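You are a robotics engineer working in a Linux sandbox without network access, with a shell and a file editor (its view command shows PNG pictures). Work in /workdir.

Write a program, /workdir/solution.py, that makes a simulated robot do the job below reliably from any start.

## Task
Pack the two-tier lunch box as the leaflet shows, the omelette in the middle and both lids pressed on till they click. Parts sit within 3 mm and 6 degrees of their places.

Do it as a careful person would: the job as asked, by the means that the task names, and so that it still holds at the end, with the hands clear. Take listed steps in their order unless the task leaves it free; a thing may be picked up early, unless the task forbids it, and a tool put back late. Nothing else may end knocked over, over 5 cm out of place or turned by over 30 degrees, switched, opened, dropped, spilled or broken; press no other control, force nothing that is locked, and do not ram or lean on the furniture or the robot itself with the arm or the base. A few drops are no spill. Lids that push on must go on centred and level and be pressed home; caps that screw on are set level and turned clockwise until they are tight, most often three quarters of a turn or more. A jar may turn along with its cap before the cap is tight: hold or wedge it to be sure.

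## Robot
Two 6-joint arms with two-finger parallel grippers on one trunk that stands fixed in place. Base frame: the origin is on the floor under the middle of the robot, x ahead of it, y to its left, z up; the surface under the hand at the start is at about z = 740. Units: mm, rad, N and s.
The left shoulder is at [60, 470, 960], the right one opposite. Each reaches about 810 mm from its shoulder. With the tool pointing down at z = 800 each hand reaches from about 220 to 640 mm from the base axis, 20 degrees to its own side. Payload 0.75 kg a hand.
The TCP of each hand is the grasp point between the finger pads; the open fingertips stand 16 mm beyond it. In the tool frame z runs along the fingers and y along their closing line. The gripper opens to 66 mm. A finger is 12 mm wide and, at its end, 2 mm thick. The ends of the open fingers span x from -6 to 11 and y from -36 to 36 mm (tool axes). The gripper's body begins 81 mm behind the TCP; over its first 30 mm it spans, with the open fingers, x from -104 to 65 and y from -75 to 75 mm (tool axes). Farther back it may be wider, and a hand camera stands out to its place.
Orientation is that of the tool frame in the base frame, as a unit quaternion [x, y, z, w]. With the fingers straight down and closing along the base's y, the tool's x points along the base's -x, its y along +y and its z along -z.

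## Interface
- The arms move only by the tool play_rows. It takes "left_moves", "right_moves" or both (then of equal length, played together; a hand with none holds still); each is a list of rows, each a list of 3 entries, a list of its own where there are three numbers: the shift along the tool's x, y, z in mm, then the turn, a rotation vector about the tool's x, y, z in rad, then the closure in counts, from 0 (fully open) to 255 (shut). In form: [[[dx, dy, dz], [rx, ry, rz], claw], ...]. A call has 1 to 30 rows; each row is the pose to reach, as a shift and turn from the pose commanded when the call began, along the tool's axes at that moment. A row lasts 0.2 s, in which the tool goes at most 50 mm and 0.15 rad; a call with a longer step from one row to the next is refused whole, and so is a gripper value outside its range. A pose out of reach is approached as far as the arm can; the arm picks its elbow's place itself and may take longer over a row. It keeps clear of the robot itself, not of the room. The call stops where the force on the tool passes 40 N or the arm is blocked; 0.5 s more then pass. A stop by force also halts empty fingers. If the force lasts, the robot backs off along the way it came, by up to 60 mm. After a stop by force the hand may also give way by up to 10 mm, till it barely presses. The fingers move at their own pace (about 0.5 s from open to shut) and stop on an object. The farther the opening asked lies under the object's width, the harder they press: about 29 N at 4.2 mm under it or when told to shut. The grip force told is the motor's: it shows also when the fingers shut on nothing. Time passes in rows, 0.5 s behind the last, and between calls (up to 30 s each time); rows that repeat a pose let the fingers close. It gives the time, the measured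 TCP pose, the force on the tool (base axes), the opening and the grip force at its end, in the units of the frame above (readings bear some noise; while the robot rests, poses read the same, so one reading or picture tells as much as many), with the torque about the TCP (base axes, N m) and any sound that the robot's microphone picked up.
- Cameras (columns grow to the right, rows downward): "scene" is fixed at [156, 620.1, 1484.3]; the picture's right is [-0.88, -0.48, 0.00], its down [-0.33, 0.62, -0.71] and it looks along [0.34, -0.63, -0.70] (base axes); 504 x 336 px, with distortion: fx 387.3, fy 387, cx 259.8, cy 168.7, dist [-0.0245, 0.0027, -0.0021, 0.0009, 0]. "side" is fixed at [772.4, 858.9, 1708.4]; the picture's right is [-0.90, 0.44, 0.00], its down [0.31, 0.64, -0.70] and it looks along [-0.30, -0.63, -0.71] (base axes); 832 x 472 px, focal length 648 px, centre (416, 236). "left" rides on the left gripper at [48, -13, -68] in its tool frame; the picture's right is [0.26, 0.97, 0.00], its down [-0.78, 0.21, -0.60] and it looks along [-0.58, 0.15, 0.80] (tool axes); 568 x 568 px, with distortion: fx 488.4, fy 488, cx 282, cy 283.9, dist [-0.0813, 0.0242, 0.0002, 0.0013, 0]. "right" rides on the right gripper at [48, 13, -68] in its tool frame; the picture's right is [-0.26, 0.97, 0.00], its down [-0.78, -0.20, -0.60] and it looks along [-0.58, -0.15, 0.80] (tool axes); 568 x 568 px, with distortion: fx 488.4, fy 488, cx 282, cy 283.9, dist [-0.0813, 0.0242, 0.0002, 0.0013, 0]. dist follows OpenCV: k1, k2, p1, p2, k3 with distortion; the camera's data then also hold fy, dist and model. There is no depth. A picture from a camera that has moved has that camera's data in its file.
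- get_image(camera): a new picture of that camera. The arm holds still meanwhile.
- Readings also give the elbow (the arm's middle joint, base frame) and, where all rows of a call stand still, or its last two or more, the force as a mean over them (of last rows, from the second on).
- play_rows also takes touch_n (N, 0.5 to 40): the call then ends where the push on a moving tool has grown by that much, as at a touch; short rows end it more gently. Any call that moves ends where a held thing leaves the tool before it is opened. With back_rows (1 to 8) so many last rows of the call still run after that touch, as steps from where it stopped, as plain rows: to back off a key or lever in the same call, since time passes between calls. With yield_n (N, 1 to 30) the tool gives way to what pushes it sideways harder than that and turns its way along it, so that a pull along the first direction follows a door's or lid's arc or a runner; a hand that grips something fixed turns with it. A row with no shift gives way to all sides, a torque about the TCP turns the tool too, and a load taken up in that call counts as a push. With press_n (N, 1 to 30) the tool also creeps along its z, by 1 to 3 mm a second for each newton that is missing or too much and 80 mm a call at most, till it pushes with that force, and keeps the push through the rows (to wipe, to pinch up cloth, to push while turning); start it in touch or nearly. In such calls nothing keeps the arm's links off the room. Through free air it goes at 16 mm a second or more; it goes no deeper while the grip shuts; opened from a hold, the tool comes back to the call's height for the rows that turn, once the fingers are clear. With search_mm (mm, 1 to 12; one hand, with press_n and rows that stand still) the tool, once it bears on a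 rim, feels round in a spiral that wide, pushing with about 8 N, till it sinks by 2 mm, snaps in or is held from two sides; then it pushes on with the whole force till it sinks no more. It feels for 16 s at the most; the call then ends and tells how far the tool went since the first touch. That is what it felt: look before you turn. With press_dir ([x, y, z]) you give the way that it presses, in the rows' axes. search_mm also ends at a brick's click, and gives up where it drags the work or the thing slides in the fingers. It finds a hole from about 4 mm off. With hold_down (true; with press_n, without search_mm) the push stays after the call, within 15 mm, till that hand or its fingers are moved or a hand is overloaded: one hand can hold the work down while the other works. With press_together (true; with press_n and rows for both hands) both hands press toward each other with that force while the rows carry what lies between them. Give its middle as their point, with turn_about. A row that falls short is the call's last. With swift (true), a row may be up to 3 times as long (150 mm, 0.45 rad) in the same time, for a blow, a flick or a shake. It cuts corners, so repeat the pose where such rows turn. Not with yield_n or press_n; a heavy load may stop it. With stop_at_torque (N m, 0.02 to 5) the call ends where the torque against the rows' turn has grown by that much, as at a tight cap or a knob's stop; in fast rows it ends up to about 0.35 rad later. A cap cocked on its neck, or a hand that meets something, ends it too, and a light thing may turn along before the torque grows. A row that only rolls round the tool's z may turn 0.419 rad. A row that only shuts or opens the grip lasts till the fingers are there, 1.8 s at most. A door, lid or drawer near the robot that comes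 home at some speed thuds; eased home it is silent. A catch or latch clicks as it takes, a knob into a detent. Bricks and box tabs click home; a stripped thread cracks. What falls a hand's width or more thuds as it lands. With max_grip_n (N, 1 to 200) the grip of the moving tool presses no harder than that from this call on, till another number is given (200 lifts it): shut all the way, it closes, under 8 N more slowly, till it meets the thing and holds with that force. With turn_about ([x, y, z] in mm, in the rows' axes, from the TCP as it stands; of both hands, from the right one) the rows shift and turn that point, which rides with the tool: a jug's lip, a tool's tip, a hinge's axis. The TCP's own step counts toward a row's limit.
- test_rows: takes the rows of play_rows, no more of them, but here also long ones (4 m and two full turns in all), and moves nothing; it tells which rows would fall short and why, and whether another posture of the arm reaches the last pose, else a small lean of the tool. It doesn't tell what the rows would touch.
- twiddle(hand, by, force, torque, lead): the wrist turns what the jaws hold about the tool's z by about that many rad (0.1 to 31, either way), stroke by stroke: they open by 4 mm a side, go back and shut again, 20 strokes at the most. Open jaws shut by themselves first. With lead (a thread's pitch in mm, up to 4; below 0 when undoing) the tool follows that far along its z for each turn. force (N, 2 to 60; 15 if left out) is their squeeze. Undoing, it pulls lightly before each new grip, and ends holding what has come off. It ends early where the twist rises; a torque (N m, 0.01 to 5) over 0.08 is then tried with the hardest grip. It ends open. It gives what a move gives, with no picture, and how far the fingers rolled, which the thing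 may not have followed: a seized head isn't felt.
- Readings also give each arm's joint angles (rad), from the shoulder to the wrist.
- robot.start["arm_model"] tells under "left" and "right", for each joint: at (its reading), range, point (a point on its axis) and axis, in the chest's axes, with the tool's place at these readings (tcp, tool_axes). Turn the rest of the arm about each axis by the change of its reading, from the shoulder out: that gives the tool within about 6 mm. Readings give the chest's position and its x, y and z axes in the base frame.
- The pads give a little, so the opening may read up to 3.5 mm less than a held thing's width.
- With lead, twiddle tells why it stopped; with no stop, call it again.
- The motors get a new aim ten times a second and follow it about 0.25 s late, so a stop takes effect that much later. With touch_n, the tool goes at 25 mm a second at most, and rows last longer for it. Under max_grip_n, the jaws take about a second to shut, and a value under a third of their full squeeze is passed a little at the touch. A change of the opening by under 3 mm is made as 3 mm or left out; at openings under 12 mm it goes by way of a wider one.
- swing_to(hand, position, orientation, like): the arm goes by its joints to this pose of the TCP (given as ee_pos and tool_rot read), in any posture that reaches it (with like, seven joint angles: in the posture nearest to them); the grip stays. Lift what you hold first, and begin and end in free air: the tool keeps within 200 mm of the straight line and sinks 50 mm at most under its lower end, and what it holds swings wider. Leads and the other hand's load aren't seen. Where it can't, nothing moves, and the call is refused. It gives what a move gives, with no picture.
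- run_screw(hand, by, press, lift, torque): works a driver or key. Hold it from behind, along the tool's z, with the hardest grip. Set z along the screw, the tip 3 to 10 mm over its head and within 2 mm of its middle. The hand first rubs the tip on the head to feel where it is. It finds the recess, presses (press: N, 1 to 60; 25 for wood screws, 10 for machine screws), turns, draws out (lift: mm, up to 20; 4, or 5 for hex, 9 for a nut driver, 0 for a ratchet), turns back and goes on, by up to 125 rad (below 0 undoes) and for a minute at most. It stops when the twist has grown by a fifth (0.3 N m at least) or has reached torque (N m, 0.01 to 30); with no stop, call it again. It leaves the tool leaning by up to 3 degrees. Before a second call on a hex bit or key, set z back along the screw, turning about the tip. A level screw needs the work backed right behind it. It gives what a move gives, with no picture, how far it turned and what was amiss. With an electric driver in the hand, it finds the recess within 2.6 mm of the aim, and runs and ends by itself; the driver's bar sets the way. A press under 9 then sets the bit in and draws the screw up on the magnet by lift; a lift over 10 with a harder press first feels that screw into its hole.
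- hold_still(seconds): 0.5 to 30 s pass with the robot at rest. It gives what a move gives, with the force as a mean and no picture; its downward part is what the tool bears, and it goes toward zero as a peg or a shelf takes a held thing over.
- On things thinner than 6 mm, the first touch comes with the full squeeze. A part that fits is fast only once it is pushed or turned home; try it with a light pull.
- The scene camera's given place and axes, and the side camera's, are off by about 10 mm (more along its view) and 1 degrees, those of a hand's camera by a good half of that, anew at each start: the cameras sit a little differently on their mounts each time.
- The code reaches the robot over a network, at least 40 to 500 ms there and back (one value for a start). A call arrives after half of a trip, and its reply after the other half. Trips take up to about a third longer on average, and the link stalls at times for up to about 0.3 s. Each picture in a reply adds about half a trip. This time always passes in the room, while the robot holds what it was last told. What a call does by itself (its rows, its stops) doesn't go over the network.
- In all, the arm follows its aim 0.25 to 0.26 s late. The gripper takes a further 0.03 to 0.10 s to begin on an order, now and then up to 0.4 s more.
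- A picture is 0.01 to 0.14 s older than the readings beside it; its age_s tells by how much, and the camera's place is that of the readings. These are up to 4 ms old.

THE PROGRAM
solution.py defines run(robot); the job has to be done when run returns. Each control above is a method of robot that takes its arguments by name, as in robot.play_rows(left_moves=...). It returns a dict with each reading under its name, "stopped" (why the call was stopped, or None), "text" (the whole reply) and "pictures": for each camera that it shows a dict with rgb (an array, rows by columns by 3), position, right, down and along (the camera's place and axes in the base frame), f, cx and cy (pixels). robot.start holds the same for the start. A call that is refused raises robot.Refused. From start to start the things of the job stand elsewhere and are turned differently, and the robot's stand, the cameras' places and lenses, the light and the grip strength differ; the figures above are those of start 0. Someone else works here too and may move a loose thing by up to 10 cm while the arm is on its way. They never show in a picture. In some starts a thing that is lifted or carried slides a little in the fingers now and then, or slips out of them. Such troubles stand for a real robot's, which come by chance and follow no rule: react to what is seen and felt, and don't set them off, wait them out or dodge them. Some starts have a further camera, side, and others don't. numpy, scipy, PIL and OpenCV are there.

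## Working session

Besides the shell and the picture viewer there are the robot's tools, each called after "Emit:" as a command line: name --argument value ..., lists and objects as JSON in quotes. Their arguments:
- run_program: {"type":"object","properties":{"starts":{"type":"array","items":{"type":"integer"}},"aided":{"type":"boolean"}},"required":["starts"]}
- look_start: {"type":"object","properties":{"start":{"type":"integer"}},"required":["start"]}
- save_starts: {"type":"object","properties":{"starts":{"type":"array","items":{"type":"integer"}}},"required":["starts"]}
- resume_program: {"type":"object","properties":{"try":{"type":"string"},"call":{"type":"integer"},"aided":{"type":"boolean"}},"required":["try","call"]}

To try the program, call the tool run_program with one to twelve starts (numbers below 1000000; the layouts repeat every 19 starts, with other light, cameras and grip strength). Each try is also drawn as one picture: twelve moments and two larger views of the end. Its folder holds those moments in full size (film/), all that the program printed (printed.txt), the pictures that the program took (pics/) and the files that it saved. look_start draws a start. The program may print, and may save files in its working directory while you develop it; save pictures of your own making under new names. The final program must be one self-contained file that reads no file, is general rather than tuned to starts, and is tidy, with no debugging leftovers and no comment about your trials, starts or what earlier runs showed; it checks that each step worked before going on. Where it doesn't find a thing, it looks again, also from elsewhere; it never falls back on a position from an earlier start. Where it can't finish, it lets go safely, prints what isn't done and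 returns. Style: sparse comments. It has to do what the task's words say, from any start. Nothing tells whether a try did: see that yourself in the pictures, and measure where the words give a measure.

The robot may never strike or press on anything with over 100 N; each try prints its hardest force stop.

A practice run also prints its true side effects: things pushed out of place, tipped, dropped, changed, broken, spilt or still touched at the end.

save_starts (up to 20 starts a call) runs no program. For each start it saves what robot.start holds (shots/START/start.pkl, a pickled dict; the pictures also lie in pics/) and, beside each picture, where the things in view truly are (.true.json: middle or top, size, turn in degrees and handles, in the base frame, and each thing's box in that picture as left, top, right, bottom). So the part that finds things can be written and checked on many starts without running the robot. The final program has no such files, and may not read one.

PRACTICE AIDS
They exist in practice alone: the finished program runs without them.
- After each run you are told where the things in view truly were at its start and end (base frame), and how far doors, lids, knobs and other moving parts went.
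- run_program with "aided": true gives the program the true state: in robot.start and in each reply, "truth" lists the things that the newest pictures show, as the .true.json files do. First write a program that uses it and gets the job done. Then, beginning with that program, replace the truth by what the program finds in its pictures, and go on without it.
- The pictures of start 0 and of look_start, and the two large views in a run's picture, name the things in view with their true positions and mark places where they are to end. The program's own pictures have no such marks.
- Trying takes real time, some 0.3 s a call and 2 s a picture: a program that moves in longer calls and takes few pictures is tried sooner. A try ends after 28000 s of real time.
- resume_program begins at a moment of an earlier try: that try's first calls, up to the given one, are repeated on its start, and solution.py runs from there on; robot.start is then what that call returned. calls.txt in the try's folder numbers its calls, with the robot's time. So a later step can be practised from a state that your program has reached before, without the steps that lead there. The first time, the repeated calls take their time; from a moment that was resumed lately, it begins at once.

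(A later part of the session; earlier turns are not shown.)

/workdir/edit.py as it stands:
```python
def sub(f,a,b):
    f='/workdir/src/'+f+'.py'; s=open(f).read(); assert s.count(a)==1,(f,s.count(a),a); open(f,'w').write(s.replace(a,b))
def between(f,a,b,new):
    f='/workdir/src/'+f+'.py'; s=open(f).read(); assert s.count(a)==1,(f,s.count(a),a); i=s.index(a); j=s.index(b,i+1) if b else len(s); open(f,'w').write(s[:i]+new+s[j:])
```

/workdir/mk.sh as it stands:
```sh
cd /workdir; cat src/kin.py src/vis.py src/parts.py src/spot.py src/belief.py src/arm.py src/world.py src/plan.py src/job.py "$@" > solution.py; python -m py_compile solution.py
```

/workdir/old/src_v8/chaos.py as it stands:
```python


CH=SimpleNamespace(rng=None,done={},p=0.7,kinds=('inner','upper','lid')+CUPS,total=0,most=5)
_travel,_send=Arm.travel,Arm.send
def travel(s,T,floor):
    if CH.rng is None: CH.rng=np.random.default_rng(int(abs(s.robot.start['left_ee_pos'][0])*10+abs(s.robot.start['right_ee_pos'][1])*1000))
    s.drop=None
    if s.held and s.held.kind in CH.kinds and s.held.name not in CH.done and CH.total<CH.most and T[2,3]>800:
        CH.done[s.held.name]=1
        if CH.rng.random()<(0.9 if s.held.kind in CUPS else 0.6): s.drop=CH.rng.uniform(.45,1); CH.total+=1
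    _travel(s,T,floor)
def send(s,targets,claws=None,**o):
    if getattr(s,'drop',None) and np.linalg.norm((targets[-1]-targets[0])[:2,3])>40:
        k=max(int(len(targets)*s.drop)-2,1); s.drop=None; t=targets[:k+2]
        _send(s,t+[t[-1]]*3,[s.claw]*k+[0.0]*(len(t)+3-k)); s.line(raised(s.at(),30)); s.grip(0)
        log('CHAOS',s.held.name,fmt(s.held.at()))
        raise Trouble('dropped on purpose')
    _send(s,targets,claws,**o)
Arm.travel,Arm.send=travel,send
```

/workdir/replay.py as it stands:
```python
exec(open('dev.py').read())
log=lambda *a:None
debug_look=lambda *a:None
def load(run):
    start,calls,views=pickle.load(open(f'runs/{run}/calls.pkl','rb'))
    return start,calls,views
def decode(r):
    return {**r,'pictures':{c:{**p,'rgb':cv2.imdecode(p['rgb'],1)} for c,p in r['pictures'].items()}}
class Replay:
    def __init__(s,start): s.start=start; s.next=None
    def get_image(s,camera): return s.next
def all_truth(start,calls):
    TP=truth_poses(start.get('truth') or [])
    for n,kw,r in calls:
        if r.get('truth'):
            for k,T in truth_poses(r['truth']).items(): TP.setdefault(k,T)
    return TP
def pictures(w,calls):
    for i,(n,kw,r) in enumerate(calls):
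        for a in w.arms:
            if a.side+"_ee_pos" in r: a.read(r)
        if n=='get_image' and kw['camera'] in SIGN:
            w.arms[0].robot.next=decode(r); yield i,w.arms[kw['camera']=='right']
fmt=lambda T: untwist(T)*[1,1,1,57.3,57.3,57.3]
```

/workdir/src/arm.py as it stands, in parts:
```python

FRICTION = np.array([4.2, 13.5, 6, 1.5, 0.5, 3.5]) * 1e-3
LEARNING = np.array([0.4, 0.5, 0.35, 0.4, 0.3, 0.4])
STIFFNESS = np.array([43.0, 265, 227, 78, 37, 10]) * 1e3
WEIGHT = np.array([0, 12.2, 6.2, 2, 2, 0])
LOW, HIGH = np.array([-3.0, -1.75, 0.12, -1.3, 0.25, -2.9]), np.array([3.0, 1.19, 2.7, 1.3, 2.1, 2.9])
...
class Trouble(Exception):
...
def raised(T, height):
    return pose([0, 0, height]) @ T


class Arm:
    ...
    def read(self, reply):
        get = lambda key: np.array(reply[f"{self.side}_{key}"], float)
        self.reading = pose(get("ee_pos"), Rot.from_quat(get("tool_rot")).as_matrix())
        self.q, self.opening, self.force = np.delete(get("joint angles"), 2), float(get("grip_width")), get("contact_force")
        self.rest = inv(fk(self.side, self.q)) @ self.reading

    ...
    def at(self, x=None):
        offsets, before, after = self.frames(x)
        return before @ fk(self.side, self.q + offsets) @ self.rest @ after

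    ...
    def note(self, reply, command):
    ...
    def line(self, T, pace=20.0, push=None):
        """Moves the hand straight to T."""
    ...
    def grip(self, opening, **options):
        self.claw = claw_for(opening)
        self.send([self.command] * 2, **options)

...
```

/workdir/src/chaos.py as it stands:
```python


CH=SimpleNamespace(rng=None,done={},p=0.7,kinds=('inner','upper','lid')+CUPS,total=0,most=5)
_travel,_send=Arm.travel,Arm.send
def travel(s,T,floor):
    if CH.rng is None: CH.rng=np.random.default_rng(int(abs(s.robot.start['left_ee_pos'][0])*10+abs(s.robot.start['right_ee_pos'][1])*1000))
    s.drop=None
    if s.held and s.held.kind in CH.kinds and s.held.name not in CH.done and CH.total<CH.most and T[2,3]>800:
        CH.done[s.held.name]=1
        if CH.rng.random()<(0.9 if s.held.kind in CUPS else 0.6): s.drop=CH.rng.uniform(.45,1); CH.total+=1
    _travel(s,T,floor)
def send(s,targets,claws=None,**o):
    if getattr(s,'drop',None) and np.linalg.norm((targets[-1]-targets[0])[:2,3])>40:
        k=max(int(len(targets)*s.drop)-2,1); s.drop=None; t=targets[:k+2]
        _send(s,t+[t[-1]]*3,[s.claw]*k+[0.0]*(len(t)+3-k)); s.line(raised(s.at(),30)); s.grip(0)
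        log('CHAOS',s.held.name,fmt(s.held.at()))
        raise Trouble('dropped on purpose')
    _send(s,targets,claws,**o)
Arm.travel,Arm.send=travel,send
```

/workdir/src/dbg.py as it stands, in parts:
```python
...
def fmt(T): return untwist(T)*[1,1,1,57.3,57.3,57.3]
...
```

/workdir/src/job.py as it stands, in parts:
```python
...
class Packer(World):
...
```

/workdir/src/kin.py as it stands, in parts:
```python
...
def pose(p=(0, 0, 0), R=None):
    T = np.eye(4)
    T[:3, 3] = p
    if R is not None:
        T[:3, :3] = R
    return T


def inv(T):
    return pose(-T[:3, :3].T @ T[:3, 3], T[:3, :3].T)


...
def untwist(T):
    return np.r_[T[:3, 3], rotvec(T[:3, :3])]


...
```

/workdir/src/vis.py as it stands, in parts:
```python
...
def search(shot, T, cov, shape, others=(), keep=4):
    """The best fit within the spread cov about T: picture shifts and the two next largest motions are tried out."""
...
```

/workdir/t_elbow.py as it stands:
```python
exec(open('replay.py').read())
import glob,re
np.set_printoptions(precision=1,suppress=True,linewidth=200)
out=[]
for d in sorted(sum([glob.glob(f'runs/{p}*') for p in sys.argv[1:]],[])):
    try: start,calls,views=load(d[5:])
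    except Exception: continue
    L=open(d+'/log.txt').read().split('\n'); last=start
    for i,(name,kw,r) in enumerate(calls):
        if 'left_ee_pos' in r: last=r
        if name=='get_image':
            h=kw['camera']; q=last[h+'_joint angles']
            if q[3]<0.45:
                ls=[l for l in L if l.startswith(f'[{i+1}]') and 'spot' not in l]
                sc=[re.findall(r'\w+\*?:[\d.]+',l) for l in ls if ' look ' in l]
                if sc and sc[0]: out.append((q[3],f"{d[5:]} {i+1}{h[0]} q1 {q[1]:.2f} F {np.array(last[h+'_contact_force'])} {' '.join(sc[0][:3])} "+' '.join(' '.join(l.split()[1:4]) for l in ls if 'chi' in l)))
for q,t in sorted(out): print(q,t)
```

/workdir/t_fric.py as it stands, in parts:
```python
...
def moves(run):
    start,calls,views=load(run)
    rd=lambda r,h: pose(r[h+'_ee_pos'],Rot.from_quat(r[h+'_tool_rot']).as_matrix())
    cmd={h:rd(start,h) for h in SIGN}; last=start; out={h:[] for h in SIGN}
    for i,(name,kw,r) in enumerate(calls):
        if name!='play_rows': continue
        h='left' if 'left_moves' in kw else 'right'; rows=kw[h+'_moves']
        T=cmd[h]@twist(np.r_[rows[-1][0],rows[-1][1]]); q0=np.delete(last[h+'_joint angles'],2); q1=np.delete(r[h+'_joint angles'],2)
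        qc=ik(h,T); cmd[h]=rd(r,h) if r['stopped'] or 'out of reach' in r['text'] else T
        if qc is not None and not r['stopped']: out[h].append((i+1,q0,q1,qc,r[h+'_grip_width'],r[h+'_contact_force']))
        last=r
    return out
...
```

Emit:
run_program --starts '[80,77,87,4,82,85]' --aided true

```text
start 80: the program ran to its end; ended at 762 s after 417 calls; force stops 0; side effects: none; picture: runs/020_start80/film.png
truly, at the start (base frame, mm): rice tier middle [513.0, -52.0, 761.0], turned 79.0 degrees; upper tier middle [625.0, 291.0, 756.0], turned -2.0 degrees; divider middle [436.0, 205.0, 770.0], turned 157.0 degrees; divider middle [419.0, 167.0, 770.0], turned 157.0 degrees; bean cup middle [361.0, 76.0, 761.0], turned 138.0 degrees; omelette cup middle [386.0, -174.0, 761.0], turned 155.0 degrees; tomato cup middle [346.0, -277.0, 761.0], turned -78.0 degrees; inner lid middle [606.0, 142.0, 749.0], turned 171.0 degrees; lunch box lid middle [637.0, -101.0, 754.0], turned -86.0 degrees; divider rack middle [428.0, 186.0, 751.0], turned -113.0 degrees; filter spout middle [425.0, 378.0, 811.0], turned -90.0 degrees; spout stand middle [425.0, 425.0, 753.0], turned -90.0 degrees; cartridge stopper middle [425.0, 465.0, 771.0], turned 90.0 degrees
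truly, at the end (base frame, mm): rice tier middle [356.0, 3.0, 761.0], turned 90.0 degrees; upper tier middle [356.0, 4.0, 802.0], turned -90.0 degrees; divider middle [356.0, 30.0, 811.0], turned 180.0 degrees; divider middle [356.0, -23.0, 811.0], turned 180.0 degrees; bean cup middle [356.0, -50.0, 811.0], turned 180.0 degrees; omelette cup middle [357.0, 2.0, 811.0], turned 180.0 degrees; tomato cup middle [357.0, 57.0, 811.0], turned 0.0 degrees; inner lid middle [356.0, 3.0, 785.0], turned 90.0 degrees; lunch box lid middle [356.0, 4.0, 825.0], turned -90.0 degrees; filter spout middle [425.0, 378.0, 811.0], turned -90.0 degrees; cartridge stopper middle [425.0, 465.0, 771.0], turned 90.0 degrees; spout stand middle [425.0, 425.0, 753.0], turned -90.0 degrees; divider rack middle [426.0, 188.0, 751.0], turned -112.0 degrees; filter housing middle [600.0, 425.0, 805.0], turned 90.0 degrees; water filter base middle [554.0, 610.0, 769.0], turned -90.0 degrees; brass flame ring middle [465.0, -680.0, 747.0], turned 90.0 degrees
The lunch box is packed.

start 77: the program ran to its end; ended at 883 s after 427 calls; force stops 0; side effects: none; picture: runs/020_start77/film.png
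truly, at the start (base frame, mm): rice tier middle [517.0, -118.0, 761.0], turned 83.0 degrees; upper tier middle [434.0, 225.0, 756.0], turned -165.0 degrees; divider middle [307.0, 33.0, 770.0], turned 173.0 degrees; divider middle [302.0, -8.0, 770.0], turned 173.0 degrees; bean cup middle [395.0, -164.0, 761.0], turned 64.0 degrees; omelette cup middle [239.0, -274.0, 761.0], turned 48.0 degrees; tomato cup middle [409.0, -35.0, 761.0], turned -139.0 degrees; inner lid middle [440.0, 107.0, 749.0], turned -174.0 degrees; lunch box lid middle [384.0, -318.0, 754.0], turned -136.0 degrees; divider rack middle [305.0, 12.0, 751.0], turned -97.0 degrees; filter spout middle [325.0, 328.0, 811.0], turned -90.0 degrees; filter housing middle [500.0, 375.0, 805.0], turned 90.0 degrees; spout stand middle [325.0, 375.0, 753.0], turned -90.0 degrees; leaflet middle [716.0, -138.0, 873.0], turned -95.0 degrees; cartridge stopper middle [325.0, 415.0, 771.0], turned 90.0 degrees
truly, at the end (base frame, mm): rice tier middle [397.0, 8.0, 761.0], turned 75.0 degrees; upper tier middle [397.0, 8.0, 802.0], turned 75.0 degrees; divider middle [405.0, 33.0, 811.0], turned 165.0 degrees; divider middle [390.0, -18.0, 811.0], turned 165.0 degrees; bean cup middle [383.0, -44.0, 811.0], turned 74.0 degrees; omelette cup middle [397.0, 7.0, 811.0], turned 74.0 degrees; tomato cup middle [412.0, 59.0, 811.0], turned 165.0 degrees; inner lid middle [397.0, 8.0, 785.0], turned 75.0 degrees; lunch box lid middle [397.0, 8.0, 825.0], turned -106.0 degrees; filter spout middle [325.0, 328.0, 811.0], turned -90.0 degrees; cartridge stopper middle [325.0, 415.0, 771.0], turned 90.0 degrees; spout stand middle [325.0, 375.0, 753.0], turned -90.0 degrees; filter housing middle [500.0,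 375.0, 805.0], turned 90.0 degrees; water filter base middle [454.0, 560.0, 769.0], turned -90.0 degrees; divider rack middle [304.0, 11.0, 751.0], turned -97.0 degrees
Trouble: the right arm: stopped in row 4 (right hand): the held thing left the tool; the commanded pose is now the measured one.
Trouble: the omelette isn't where it was.
The lunch box is packed.

start 87: the program ran to its end; ended at 701 s after 416 calls; force stops 0; side effects: none; picture: runs/020_start87/film.png
truly, at the start (base frame, mm): rice tier middle [465.0, -165.0, 761.0], turned 89.0 degrees; upper tier middle [562.0, 225.0, 756.0], turned -60.0 degrees; divider middle [387.0, 182.0, 770.0], turned 177.0 degrees; divider middle [385.0, 140.0, 770.0], turned 177.0 degrees; bean cup middle [337.0, -120.0, 761.0], turned -143.0 degrees; omelette cup middle [602.0, -99.0, 761.0], turned 0.0 degrees; tomato cup middle [518.0, -316.0, 761.0], turned 175.0 degrees; inner lid middle [437.0, 21.0, 749.0], turned -175.0 degrees; lunch box lid middle [354.0, -335.0, 754.0], turned 176.0 degrees; divider rack middle [386.0, 161.0, 751.0], turned -93.0 degrees; filter spout middle [375.0, 328.0, 811.0], turned -90.0 degrees; spout stand middle [375.0, 375.0, 753.0], turned -90.0 degrees; filter housing middle [550.0, 375.0, 805.0], turned 90.0 degrees; cartridge stopper middle [375.0, 415.0, 771.0], turned 90.0 degrees; brass flame ring middle [415.0, -730.0, 747.0], turned 90.0 degrees
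truly, at the end (base frame, mm): rice tier middle [365.0, 5.0, 761.0], turned 151.0 degrees; upper tier middle [365.0, 5.0, 802.0], turned -29.0 degrees; divider middle [341.0, 18.0, 811.0], turned 61.0 degrees; divider middle [389.0, -8.0, 811.0], turned 61.0 degrees; bean cup middle [413.0, -21.0, 811.0], turned -28.0 degrees; omelette cup middle [365.0, 5.0, 811.0], turned -29.0 degrees; tomato cup middle [318.0, 31.0, 811.0], turned -29.0 degrees; inner lid middle [365.0, 5.0, 785.0], turned 151.0 degrees; lunch box lid middle [365.0, 5.0, 825.0], turned -29.0 degrees; filter spout middle [375.0, 328.0, 811.0], turned -90.0 degrees; cartridge stopper middle [375.0, 415.0, 771.0], turned 90.0 degrees; spout stand middle [375.0, 375.0, 753.0], turned -90.0 degrees; filter housing middle [550.0, 375.0, 805.0], turned 90.0 degrees; divider rack middle [388.0, 162.0, 751.0], turned -93.0 degrees; water filter base middle [504.0, 560.0, 769.0], turned -90.0 degrees
Trouble: the left arm: stopped in row 4 (left hand): the held thing left the tool; the commanded pose is now the measured one.
Trouble: the upper isn't where it was.
The lunch box is packed.

start 4: the program ran to its end; ended at 741 s after 422 calls; force stops 0; side effects: none; picture: runs/020_start4/film.png
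truly, at the start (base frame, mm): rice tier middle [513.0, -52.0, 761.0], turned 79.0 degrees; upper tier middle [625.0, 291.0, 756.0], turned -2.0 degrees; divider middle [436.0, 205.0, 770.0], turned 157.0 degrees; divider middle [419.0, 167.0, 770.0], turned 157.0 degrees; bean cup middle [361.0, 76.0, 761.0], turned 138.0 degrees; omelette cup middle [386.0, -174.0, 761.0], turned 155.0 degrees; tomato cup middle [346.0, -277.0, 761.0], turned -78.0 degrees; inner lid middle [606.0, 142.0, 749.0], turned 171.0 degrees; lunch box lid middle [637.0, -101.0, 754.0], turned -86.0 degrees; divider rack middle [428.0, 186.0, 751.0], turned -113.0 degrees; filter spout middle [425.0, 378.0, 811.0], turned -90.0 degrees; spout stand middle [425.0, 425.0, 753.0], turned -90.0 degrees
truly, at the end (base frame, mm): rice tier middle [357.0, 6.0, 761.0], turned 90.0 degrees; upper tier middle [356.0, 6.0, 802.0], turned -90.0 degrees; divider middle [357.0, 33.0, 811.0], turned 180.0 degrees; divider middle [356.0, -21.0, 811.0], turned 180.0 degrees; bean cup middle [356.0, -48.0, 811.0], turned 180.0 degrees; omelette cup middle [356.0, 6.0, 811.0], turned 180.0 degrees; tomato cup middle [357.0, 60.0, 811.0], turned 0.0 degrees; inner lid middle [357.0, 6.0, 785.0], turned 90.0 degrees; lunch box lid middle [356.0, 6.0, 825.0], turned -90.0 degrees; filter spout middle [425.0, 378.0, 811.0], turned -90.0 degrees; cartridge stopper middle [425.0, 465.0, 771.0], turned 90.0 degrees; spout stand middle [425.0, 425.0, 753.0], turned -90.0 degrees; divider rack middle [429.0, 186.0, 751.0], turned -114.0 degrees; filter housing middle [600.0, 425.0, 805.0], turned 90.0 degrees; water filter base middle [554.0, 610.0, 769.0], turned -90.0 degrees
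Trouble: the right arm: stopped in row 5 (right hand): the held thing left the tool; the commanded pose is now the measured one.
The lunch box is packed.

start 82: the program ran to its end; ended at 635 s after 365 calls; force stops 0; side effects: none; picture: runs/020_start82/film.png
truly, at the start (base frame, mm): rice tier middle [583.0, -23.0, 761.0], turned -14.0 degrees; upper tier middle [533.0, 316.0, 756.0], turned 172.0 degrees; divider middle [317.0, 169.0, 770.0], turned -177.0 degrees; divider middle [319.0, 127.0, 770.0], turned -177.0 degrees; bean cup middle [300.0, -103.0, 761.0], turned -160.0 degrees; omelette cup middle [399.0, -30.0, 761.0], turned 22.0 degrees; tomato cup middle [607.0, -138.0, 761.0], turned -109.0 degrees; inner lid middle [530.0, 185.0, 749.0], turned -158.0 degrees; lunch box lid middle [520.0, -262.0, 754.0], turned 83.0 degrees; divider rack middle [318.0, 148.0, 751.0], turned -87.0 degrees; filter spout middle [375.0, 428.0, 811.0], turned -90.0 degrees; spout stand middle [375.0, 475.0, 753.0], turned -90.0 degrees
truly, at the end (base frame, mm): rice tier middle [303.0, -23.0, 761.0], turned -91.0 degrees; upper tier middle [303.0, -22.0, 802.0], turned 89.0 degrees; divider middle [303.0, -50.0, 811.0], turned 179.0 degrees; divider middle [304.0, 5.0, 811.0], turned 179.0 degrees; bean cup middle [303.0, -77.0, 811.0], turned -91.0 degrees; omelette cup middle [303.0, -22.0, 811.0], turned 89.0 degrees; tomato cup middle [304.0, 31.0, 811.0], turned -91.0 degrees; inner lid middle [303.0, -23.0, 785.0], turned 89.0 degrees; lunch box lid middle [303.0, -22.0, 825.0], turned 89.0 degrees; filter spout middle [375.0, 428.0, 811.0], turned -90.0 degrees; spout stand middle [375.0, 475.0, 753.0], turned -90.0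 degrees; cartridge stopper middle [375.0, 515.0, 771.0], turned 90.0 degrees; divider rack middle [319.0, 147.0, 751.0], turned -87.0 degrees; filter housing middle [550.0, 475.0, 805.0], turned 90.0 degrees; brass flame ring middle [415.0, -630.0, 747.0], turned 90.0 degrees; water filter base middle [504.0, 660.0, 769.0], turned -90.0 degrees
The lunch box is packed.

start 85: the program ran to its end; ended at 741 s after 390 calls; force stops 0; side effects: none; picture: runs/020_start85/film.png
truly, at the start (base frame, mm): rice tier middle [556.0, 82.0, 761.0], turned 13.0 degrees; upper tier middle [557.0, 358.0, 756.0], turned -165.0 degrees; divider middle [334.0, 248.0, 770.0], turned -152.0 degrees; divider middle [354.0, 211.0, 770.0], turned -152.0 degrees; bean cup middle [494.0, -69.0, 761.0], turned -81.0 degrees; omelette cup middle [508.0, -212.0, 761.0], turned 81.0 degrees; tomato cup middle [353.0, -170.0, 761.0], turned 14.0 degrees; inner lid middle [346.0, 104.0, 749.0], turned 0.0 degrees; lunch box lid middle [425.0, -219.0, 754.0], turned -90.0 degrees; divider rack middle [344.0, 230.0, 751.0], turned -62.0 degrees; filter spout middle [375.0, 428.0, 811.0], turned -90.0 degrees; spout stand middle [375.0, 475.0, 753.0], turned -90.0 degrees; filter housing middle [550.0, 475.0, 805.0], turned 90.0 degrees; cartridge stopper middle [375.0, 515.0, 771.0], turned 90.0 degrees
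truly, at the end (base frame, mm): rice tier middle [367.0, -1.0, 761.0], turned 1.0 degrees; upper tier middle [367.0, -1.0, 802.0], turned -179.0 degrees; divider middle [394.0, -1.0, 811.0], turned 91.0 degrees; divider middle [340.0, -2.0, 811.0], turned 91.0 degrees; bean cup middle [420.0, 0.0, 811.0], turned -179.0 degrees; omelette cup middle [366.0, -1.0, 811.0], turned 91.0 degrees; tomato cup middle [313.0, -1.0, 811.0], turned 1.0 degrees; inner lid middle [367.0, -1.0, 785.0], turned 1.0 degrees; lunch box lid middle [367.0, -1.0, 825.0], turned -179.0 degrees; filter spout middle [375.0, 428.0, 811.0], turned -90.0 degrees; divider rack middle [345.0, 228.0, 751.0], turned -61.0 degrees; spout stand middle [375.0, 475.0, 753.0], turned -90.0 degrees; cartridge stopper middle [375.0, 515.0, 771.0], turned 90.0 degrees; filter housing middle [550.0, 475.0, 805.0], turned 90.0 degrees; brass flame ring middle [415.0, -630.0, 747.0], turned 90.0 degrees; water filter base middle [504.0, 660.0, 769.0], turned -90.0 degrees
Trouble: the bean isn't where it was.
The lunch box is packed.
```

```bash
cd /workdir; export OMP_NUM_THREADS=1 OPENBLAS_NUM_THREADS=1; python - <<'EOF'
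import re
s=open('t_fric.py').read()
s=s.replace("        if name!='play_rows': continue\n","        if name=='swing_to': cmd[kw['hand']]=pose(kw['position'],Rot.from_quat(kw['orientation']).as_matrix()); last=r\n        if name!='play_rows': continue\n")
open('t_fric.py','w').write(s)
EOF
python t_sag.py 020 | cut -c1-260; cat > t_settle.py <<'EOF'
import sys,re,glob,numpy as np
for p in sys.argv[1:]:
    k=[];m=[]
    for f in glob.glob(f'runs/{p}*/log.txt'):
        for l in open(f):
            g=re.search(r'settle (\d) (.*)',l)
            if g: k.append(int(g[1])); m.append(np.abs(eval(g[2])).max(0))
    k=np.array(k);m=np.array(m)
    print(p,len(k),'mean %.2f'%k.mean(),np.bincount(k),'xy>2: %d z>3: %d'%((m[:,:2].max(1)>2).sum(),(m[:,2]>3).sum()))
EOF
python t_settle.py 017 018 020; python t_elbow.py 020; grep -h -B1 -A1 'snap' runs/020*/log.txt | grep -v '^--' | cut -c1-120; grep -h 'placed' runs/020*/log.txt | cut -c1-100 | sort -k3,3 | awk '{print}' | head -60
```

```text
1704
small 0 215 const [3.22 0.53] mad 1.9 | small 0 215 tip [3.26 0.  ] mad 1.9 | small 0 215 mid [3.26 0.  ] mad 1.9 | small 0 215 mid+c [3.22 0.06 0.53] mad 1.9 | 
small 1 776 const [13.01 23.94] mad 3.3 | small 1 776 tip [12.92  4.51] mad 3.2 | small 1 776 mid [12.93  4.55] mad 3.2 | small 1 776 mid+c [12.91  3.04  8.01] mad 3.0 | 
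small 2 815 const [4.94 7.06] mad 4.6 | small 2 815 tip [4.83 2.52] mad 4.6 | small 2 815 mid [4.92 2.59] mad 4.6 | small 2 815 mid+c [ 4.91  2.67 -0.23] mad 4.6 | 
small 3 475 const [-0.12 -0.72] mad 2.0 | small 3 475 tip [-0.25  8.47] mad 1.8 | small 3 475 mid [-0.26 18.19] mad 1.7 | small 3 475 mid+c [-0.28 17.65 -0.38] mad 1.7 | 
small 4 951 const [-0.34  1.65] mad 3.5 | small 4 951 tip [0.19 3.8 ] mad 3.6 | small 4 951 mid [0.14 8.83] mad 3.6 | small 4 951 mid+c [-0.32  3.18  1.42] mad 3.5 | 
small 5 478 const [ 2.67 -0.98] mad 2.5 | small 5 478 tip [  2.38 578.69] mad 2.6 | small 5 478 mid [2.43 0.  ] mad 2.7 | small 5 478 mid+c [ 2.67 -0.12 -0.98] mad 2.5 | 
big 0 380 const [3.56 0.76] mad 2.3 | big 0 380 tip [3.54 0.  ] mad 2.6 | big 0 380 mid [3.54 0.  ] mad 2.6 | big 0 380 mid+c [3.56 0.   0.76] mad 2.3 | 
big 1 623 const [13.69 22.31] mad 4.9 | big 1 623 tip [11.47  4.6 ] mad 3.8 | big 1 623 mid [11.54  4.62] mad 4.0 | big 1 623 mid+c [11.43  5.91 -5.93] mad 3.7 | 
big 2 623 const [7.98 8.05] mad 4.1 | big 2 623 tip [7.81 2.84] mad 4.3 | big 2 623 mid [7.78 2.89] mad 4.1 | big 2 623 mid+c [7.85 2.01 2.46] mad 4.1 | 
big 3 448 const [ 0.92 -0.55] mad 2.0 | big 3 448 tip [0.49 8.58] mad 1.8 | big 3 448 mid [ 0.47 18.5 ] mad 1.9 | big 3 448 mid+c [ 0.46 18.97  0.15] mad 1.8 | 
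big 4 623 const [2.32 0.81] mad 3.5 | big 4 623 tip [2.12 2.81] mad 3.3 | big 4 623 mid [2.1  6.43] mad 3.3 | big 4 623 mid+c [2.1  4.96 0.63] mad 3.3 | 
big 5 532 const [ 4.64 -0.34] mad 3.2 | big 5 532 tip [  4.61 266.16] mad 3.1 | big 5 532 mid [4.64 0.  ] mad 3.2 | big 5 532 mid+c [ 4.64 -3.71 -0.34] mad 3.2 | 
017 466 mean 2.23 [ 68 110 101  84  62  28   7   1   5] xy>2: 1 z>3: 4
018 240 mean 2.09 [34 67 54 43 27  8  2  3  2] xy>2: 4 z>3: 0
020 234 mean 1.53 [60 75 49 21 23  6] xy>2: 2 z>3: 1
0.428 020_start87 284r q1 1.10 F [-6.3 -5.7 -0.1] omelette*:0.93 
[95]    press 10 z 789.6 err [ 0.1 -0.   2.9 -0.4 -0.2  0.3] F [-1.7  3.6 13.9] open 57.1
[96]    >> None ['heard: snap']
[96]    press 15 z 788.7 err [ 0.1  0.1  2.  -0.3  0.   0.2] F [-2.1  1.6 15.9] open 57.1
[412]    press 10 z 816.5 err [-0.7  0.1  2.8  0.2 -0.2 -0.1] F [-0.9  1.1 11.7] open 57.4
[413]    >> None ['heard: snap']
[413]    press 15 z 815.4 err [-0.4  0.5  1.7  0.  -0.  -0.1] F [-2.2 -3.4 16. ] open 57.4
[123]    press 10 z 783.6 err [ 0.6 -0.8  2.9 -0.4 -0.2  0.3] F [-1.1  0.2 14. ] open 57.4
[124]    >> None ['heard: snap']
[124]    press 15 z 782.4 err [ 0.4 -0.8  1.7 -0.2 -0.1  0.1] F [-2.7  4.7 18.5] open 57.4
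[417]    press 10 z 819.4 err [-0.   0.2  3.2  0.2 -0.  -0.2] F [ 4.2  5.8 11.8] open 57.4
[418]    >> None ['heard: snap']
[418]    press 15 z 818.4 err [ 0.4  0.8  2.1 -0.   0.1 -0.1] F [-4.1 -5.4 16.3] open 57.4
[91]    gaps end 0 [[-0.0, -0.5, 2.1], [-0.4, -0.5, 2.0], [-0.0, 0.5, 1.2], [-0.4, 0.5, 1.2]]
[92]    >> None ['heard: snap']
[92]    press 10 z 789.4 err [ 0.1  0.2  2.2 -0.  -0.   0.2] F [ 0.7 -1.7 13.3] open 57.0
[407]    press 10 z 818.6 err [-0.3  0.4  3.1  0.3  0.1  0.1] F [-0.1  0.3 14.4] open 57.4
[408]    >> None ['heard: snap']
[408]    press 15 z 817.5 err [-0.6  0.4  2.   0.1  0.1  0.1] F [ 4.2  5.4 17.2] open 57.4
[95]    press 10 z 786.2 err [ 0.6 -0.9  2.7 -0.3 -0.3  0.2] F [ 1.6 -4.2 15.4] open 57.1
[96]    >> None ['heard: snap']
[96]    press 15 z 785.7 err [ 0.6 -0.7  2.1 -0.3 -0.3  0.2] F [ 0.   0.2 17.2] open 57.1
[355]    press 10 z 818.4 err [ 0.4  1.2  3.   0.5 -0.1 -0.1] F [-1.6 -2.2 15.2] open 57.4
[356]    >> None ['heard: snap']
[356]    press 15 z 817.5 err [ 0.1  1.   2.1  0.6 -0.1 -0.1] F [-0.7  1.5 20.6] open 57.4
[73]    press 10 z 785.1 err [-0.4 -0.5  3.3 -0.4 -0.2 -0.1] F [ 0.1 -0.5 11.9] open 57.5
[74]    >> None ['heard: snap']
[74]    press 15 z 783.8 err [-0.3 -0.7  2.  -0.5 -0.4 -0. ] F [ 0.   0.1 16.6] open 57.5
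[380]    gaps end 0 [[0.1, 0.4, 2.2], [-0.0, 0.4, 2.2], [0.1, 0.6, 2.4], [-0.0, 0.6, 2.4]]
[381]    >> None ['heard: snap']
[381]    press 10 z 815.5 err [-0.3 -0.2  1.9  0.2 -0.2  0.1] F [-1.8 -1.4 13.9] open 57.5
[118]    press 10 z 786.2 err [-0.3 -1.   3.4 -0.1 -0.1  0.1] F [ 2.5 -5.6  8.5] open 57.5
[119]    >> None ['heard: snap']
[119]    press 15 z 784.8 err [-0.5 -1.6  2.1 -0.4 -0.2 -0.1] F [ 0.8 -3.3 20.2] open 57.5
[406]    gaps end 0 [[0.5, -1.3, 2.0], [0.6, -1.3, 1.6], [0.5, -1.6, 2.8], [0.6, -1.6, 2.4]]
[407]    >> None ['heard: snap']
[407]    press 10 z 816.9 err [-0.3  1.2  2.1  0.4 -0.   0. ] F [-1.1 -0.8 14.6] open 57.5
[242]    placed bean [True, True] [ 0.3  0.4 -0.1  0.  -0.   0.3]
[244]    placed bean [True, True] [ 0.1 -0.2  0.3 -0.  -0.1  0. ]
[245]    placed bean [True, True] [ 0.   0.1  0.4 -0.  -0.2 -0. ]
[246]    placed bean [True, True] [-0.2 -0.5  0.4 -0.1 -0.3  0.3]
[279]    placed bean [True, True] [-0.9  0.2  0.4 -0.3 -0.1  0.3]
[294]    placed bean [True, True] [-0.1  0.1  0.3  0.2 -0.1 -0.3]
[151]    placed divider1 [True, True] [ 0.9 -0.9  0.4 -0.8 -1.1  0.1]
[172]    placed divider1 [True, True] [-0.4  0.3  0.8  0.4 -0.3  0.3]
[173]    placed divider1 [True, True] [ 0.6 -0.1  0.3 -0.2 -0.2  0.3]
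[173]    placed divider1 [True, True] [ 1.   0.4  0.9  0.1  0.2 -0.1]
[201]    placed divider1 [True, True] [ 0.4 -0.6  0.1 -0.1 -0.1 -0.2]
[206]    placed divider1 [True, True] [-0.8  0.1  0.9  0.   0.2 -0.2]
[186]    placed divider2 [True, True] [ 0.5 -0.4  0.3 -0.2 -0.6  0.1]
[205]    placed divider2 [True, True] [ 0.4 -0.2  0.4  0.2 -0.8 -0.1]
[208]    placed divider2 [True, True] [ 0.   0.9  0.4  1.  -0.  -0.1]
[209]    placed divider2 [True, True] [-0.1  0.5 -0.2  0.4  0.1  0.1]
[237]    placed divider2 [True, True] [-0.1  0.6  0.4  0.7  0.1  0.2]
[241]    placed divider2 [True, True] [ 0.   0.8  1.2  0.4  0.1 -0.2]
[103]    placed inner [True, True] [ 0.3  0.5 -0.2  0.5  0.2  0.2]
[103]    placed inner [True, True] [0.3 0.2 0.3 0.6 0.1 0.2]
[126]    placed inner [True, True] [ 0.3 -0.8  0.7  0.4  0.1  0.1]
[131]    placed inner [True, True] [1.1 1.  0.5 0.1 0.2 0.2]
[81]    placed inner [True, True] [-0.3 -0.2  0.5  0.3 -0.  -0.1]
[99]    placed inner [True, True] [0.1 0.1 0.2 0.3 0.  0.1]
[363]    placed lid [True, True] [ 0.8  0.2  0.3  0.2  0.1 -0. ]
[388]    placed lid [True, True] [-0.1 -0.2 -0.  -0.3 -0.2  0.2]
[414]    placed lid [True, True] [ 0.5 -0.7  0.7 -0.3  0.1 -0.1]
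[415]    placed lid [True, True] [-0.6 -0.1  0.6 -0.4 -0.   0. ]
[420]    placed lid [True, True] [ 0.1  0.2  0.1  0.1  0.2 -0.1]
[425]    placed lid [True, True] [ 0.3  0.5  0.7 -0.3  0.1 -0.2]
[279]    placed omelette [True, True] [ 0.1  0.3 -0.1  0.1  0.2 -0. ]
[282]    placed omelette [True, True] [ 0.8  0.1 -0.2  0.1 -0.3  0.1]
[292]    placed omelette [True, True] [-1.1 -0.9  0.1 -0.   0.   0. ]
[298]    placed omelette [True, True] [-0.4  0.3 -0.4  0.2 -0.2  0. ]
[327]    placed omelette [True, True] [-0.5 -0.5 -0.1  0.   0.1  0. ]
[348]    placed omelette [True, True] [ 0.1 -1.   0.2 -0.3 -0.2  0.1]
[322]    placed tomato [True, True] [ 0.2 -0.7 -0.   0.3  0.2 -0.1]
[326]    placed tomato [True, True] [ 1.1  0.2  0.4 -0.  -0.7  0.5]
[330]    placed tomato [True, True] [-0.1 -0.4  0.   0.2  0.   0.2]
[354]    placed tomato [True, True] [-0.4  0.9 -0.2  0.2  0.1 -0.3]
[374]    placed tomato [True, True] [ 0.8 -1.2  0.5 -0.7 -0.2 -0.2]
[387]    placed tomato [True, True] [-0.1 -0.8  0.2 -0.3 -0.2  0.5]
[112]    placed upper [True, True] [-0.2  0.7 -0.4  0.3  0.  -0. ]
[136]    placed upper [True, True] [ 0.5 -0.1 -0.3 -0.1  0.3  0.2]
[137]    placed upper [True, True] [ 0.1  0.3 -0.  -0.   0.1  0.1]
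[138]    placed upper [True, True] [ 0.2 -0.3 -0.4 -0.2  0.1  0.2]
[164]    placed upper [True, True] [ 0.1  0.1 -0.1  0.   0.3  0.1]
[173]    placed upper [True, True] [ 0.6 -0.6 -0.4 -0.6 -0.   0.2]
```

```bash
cd /workdir; cat > e1.py <<'EOF'
from edit import *
sub('arm','FRICTION = np.array([4.2, 13.5, 6, 1.5, 0.5, 3.5]) * 1e-3','FRICTION = np.array([3.6, 13, 5.5, 0.7, 0.7, 3.2]) * 1e-3')
sub('arm','WEIGHT = np.array([0, 12.2, 6.2, 2, 2, 0])','WEIGHT = np.array([0, 12.1, 6, 6.5, 1.3, 0])')
between('chaos','def send(s,',None,'''def send(s,targets,**o):
    if getattr(s,'drop',None) and np.linalg.norm((targets[-1]-targets[0])[:2,3])>40:
        k=min(max(int(len(targets)*s.drop)-2,1),24); s.drop=None; t=targets[:k+2]; t=t+[t[-1]]*3
        steps=[untwist(inv(s.command)@T) for T in t]
        s.note(s.robot.play_rows(**{s.side+'_moves':[[d[:3].tolist(),d[3:].tolist(),s.claw if i<k else 0.0] for i,d in enumerate(steps)]}),t[-1])
        s.claw=0.0; s.line(raised(s.at(),30)); s.grip(0); s.adrift=True
        log('CHAOS',s.held.name,fmt(s.held.at()))
        raise Trouble('dropped on purpose')
    _send(s,targets,**o)
Arm.travel,Arm.send=travel,send
_push=Packer.push
def push(s,arm,body,T,limit):
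    if not arm.held or CH.rng.random()<0.4: _push(s,arm,body,T,limit)
Packer.push=push
''')
EOF
python e1.py; sh mk.sh src/dbg.py src/chaos.py
```

```text
(no output)
```

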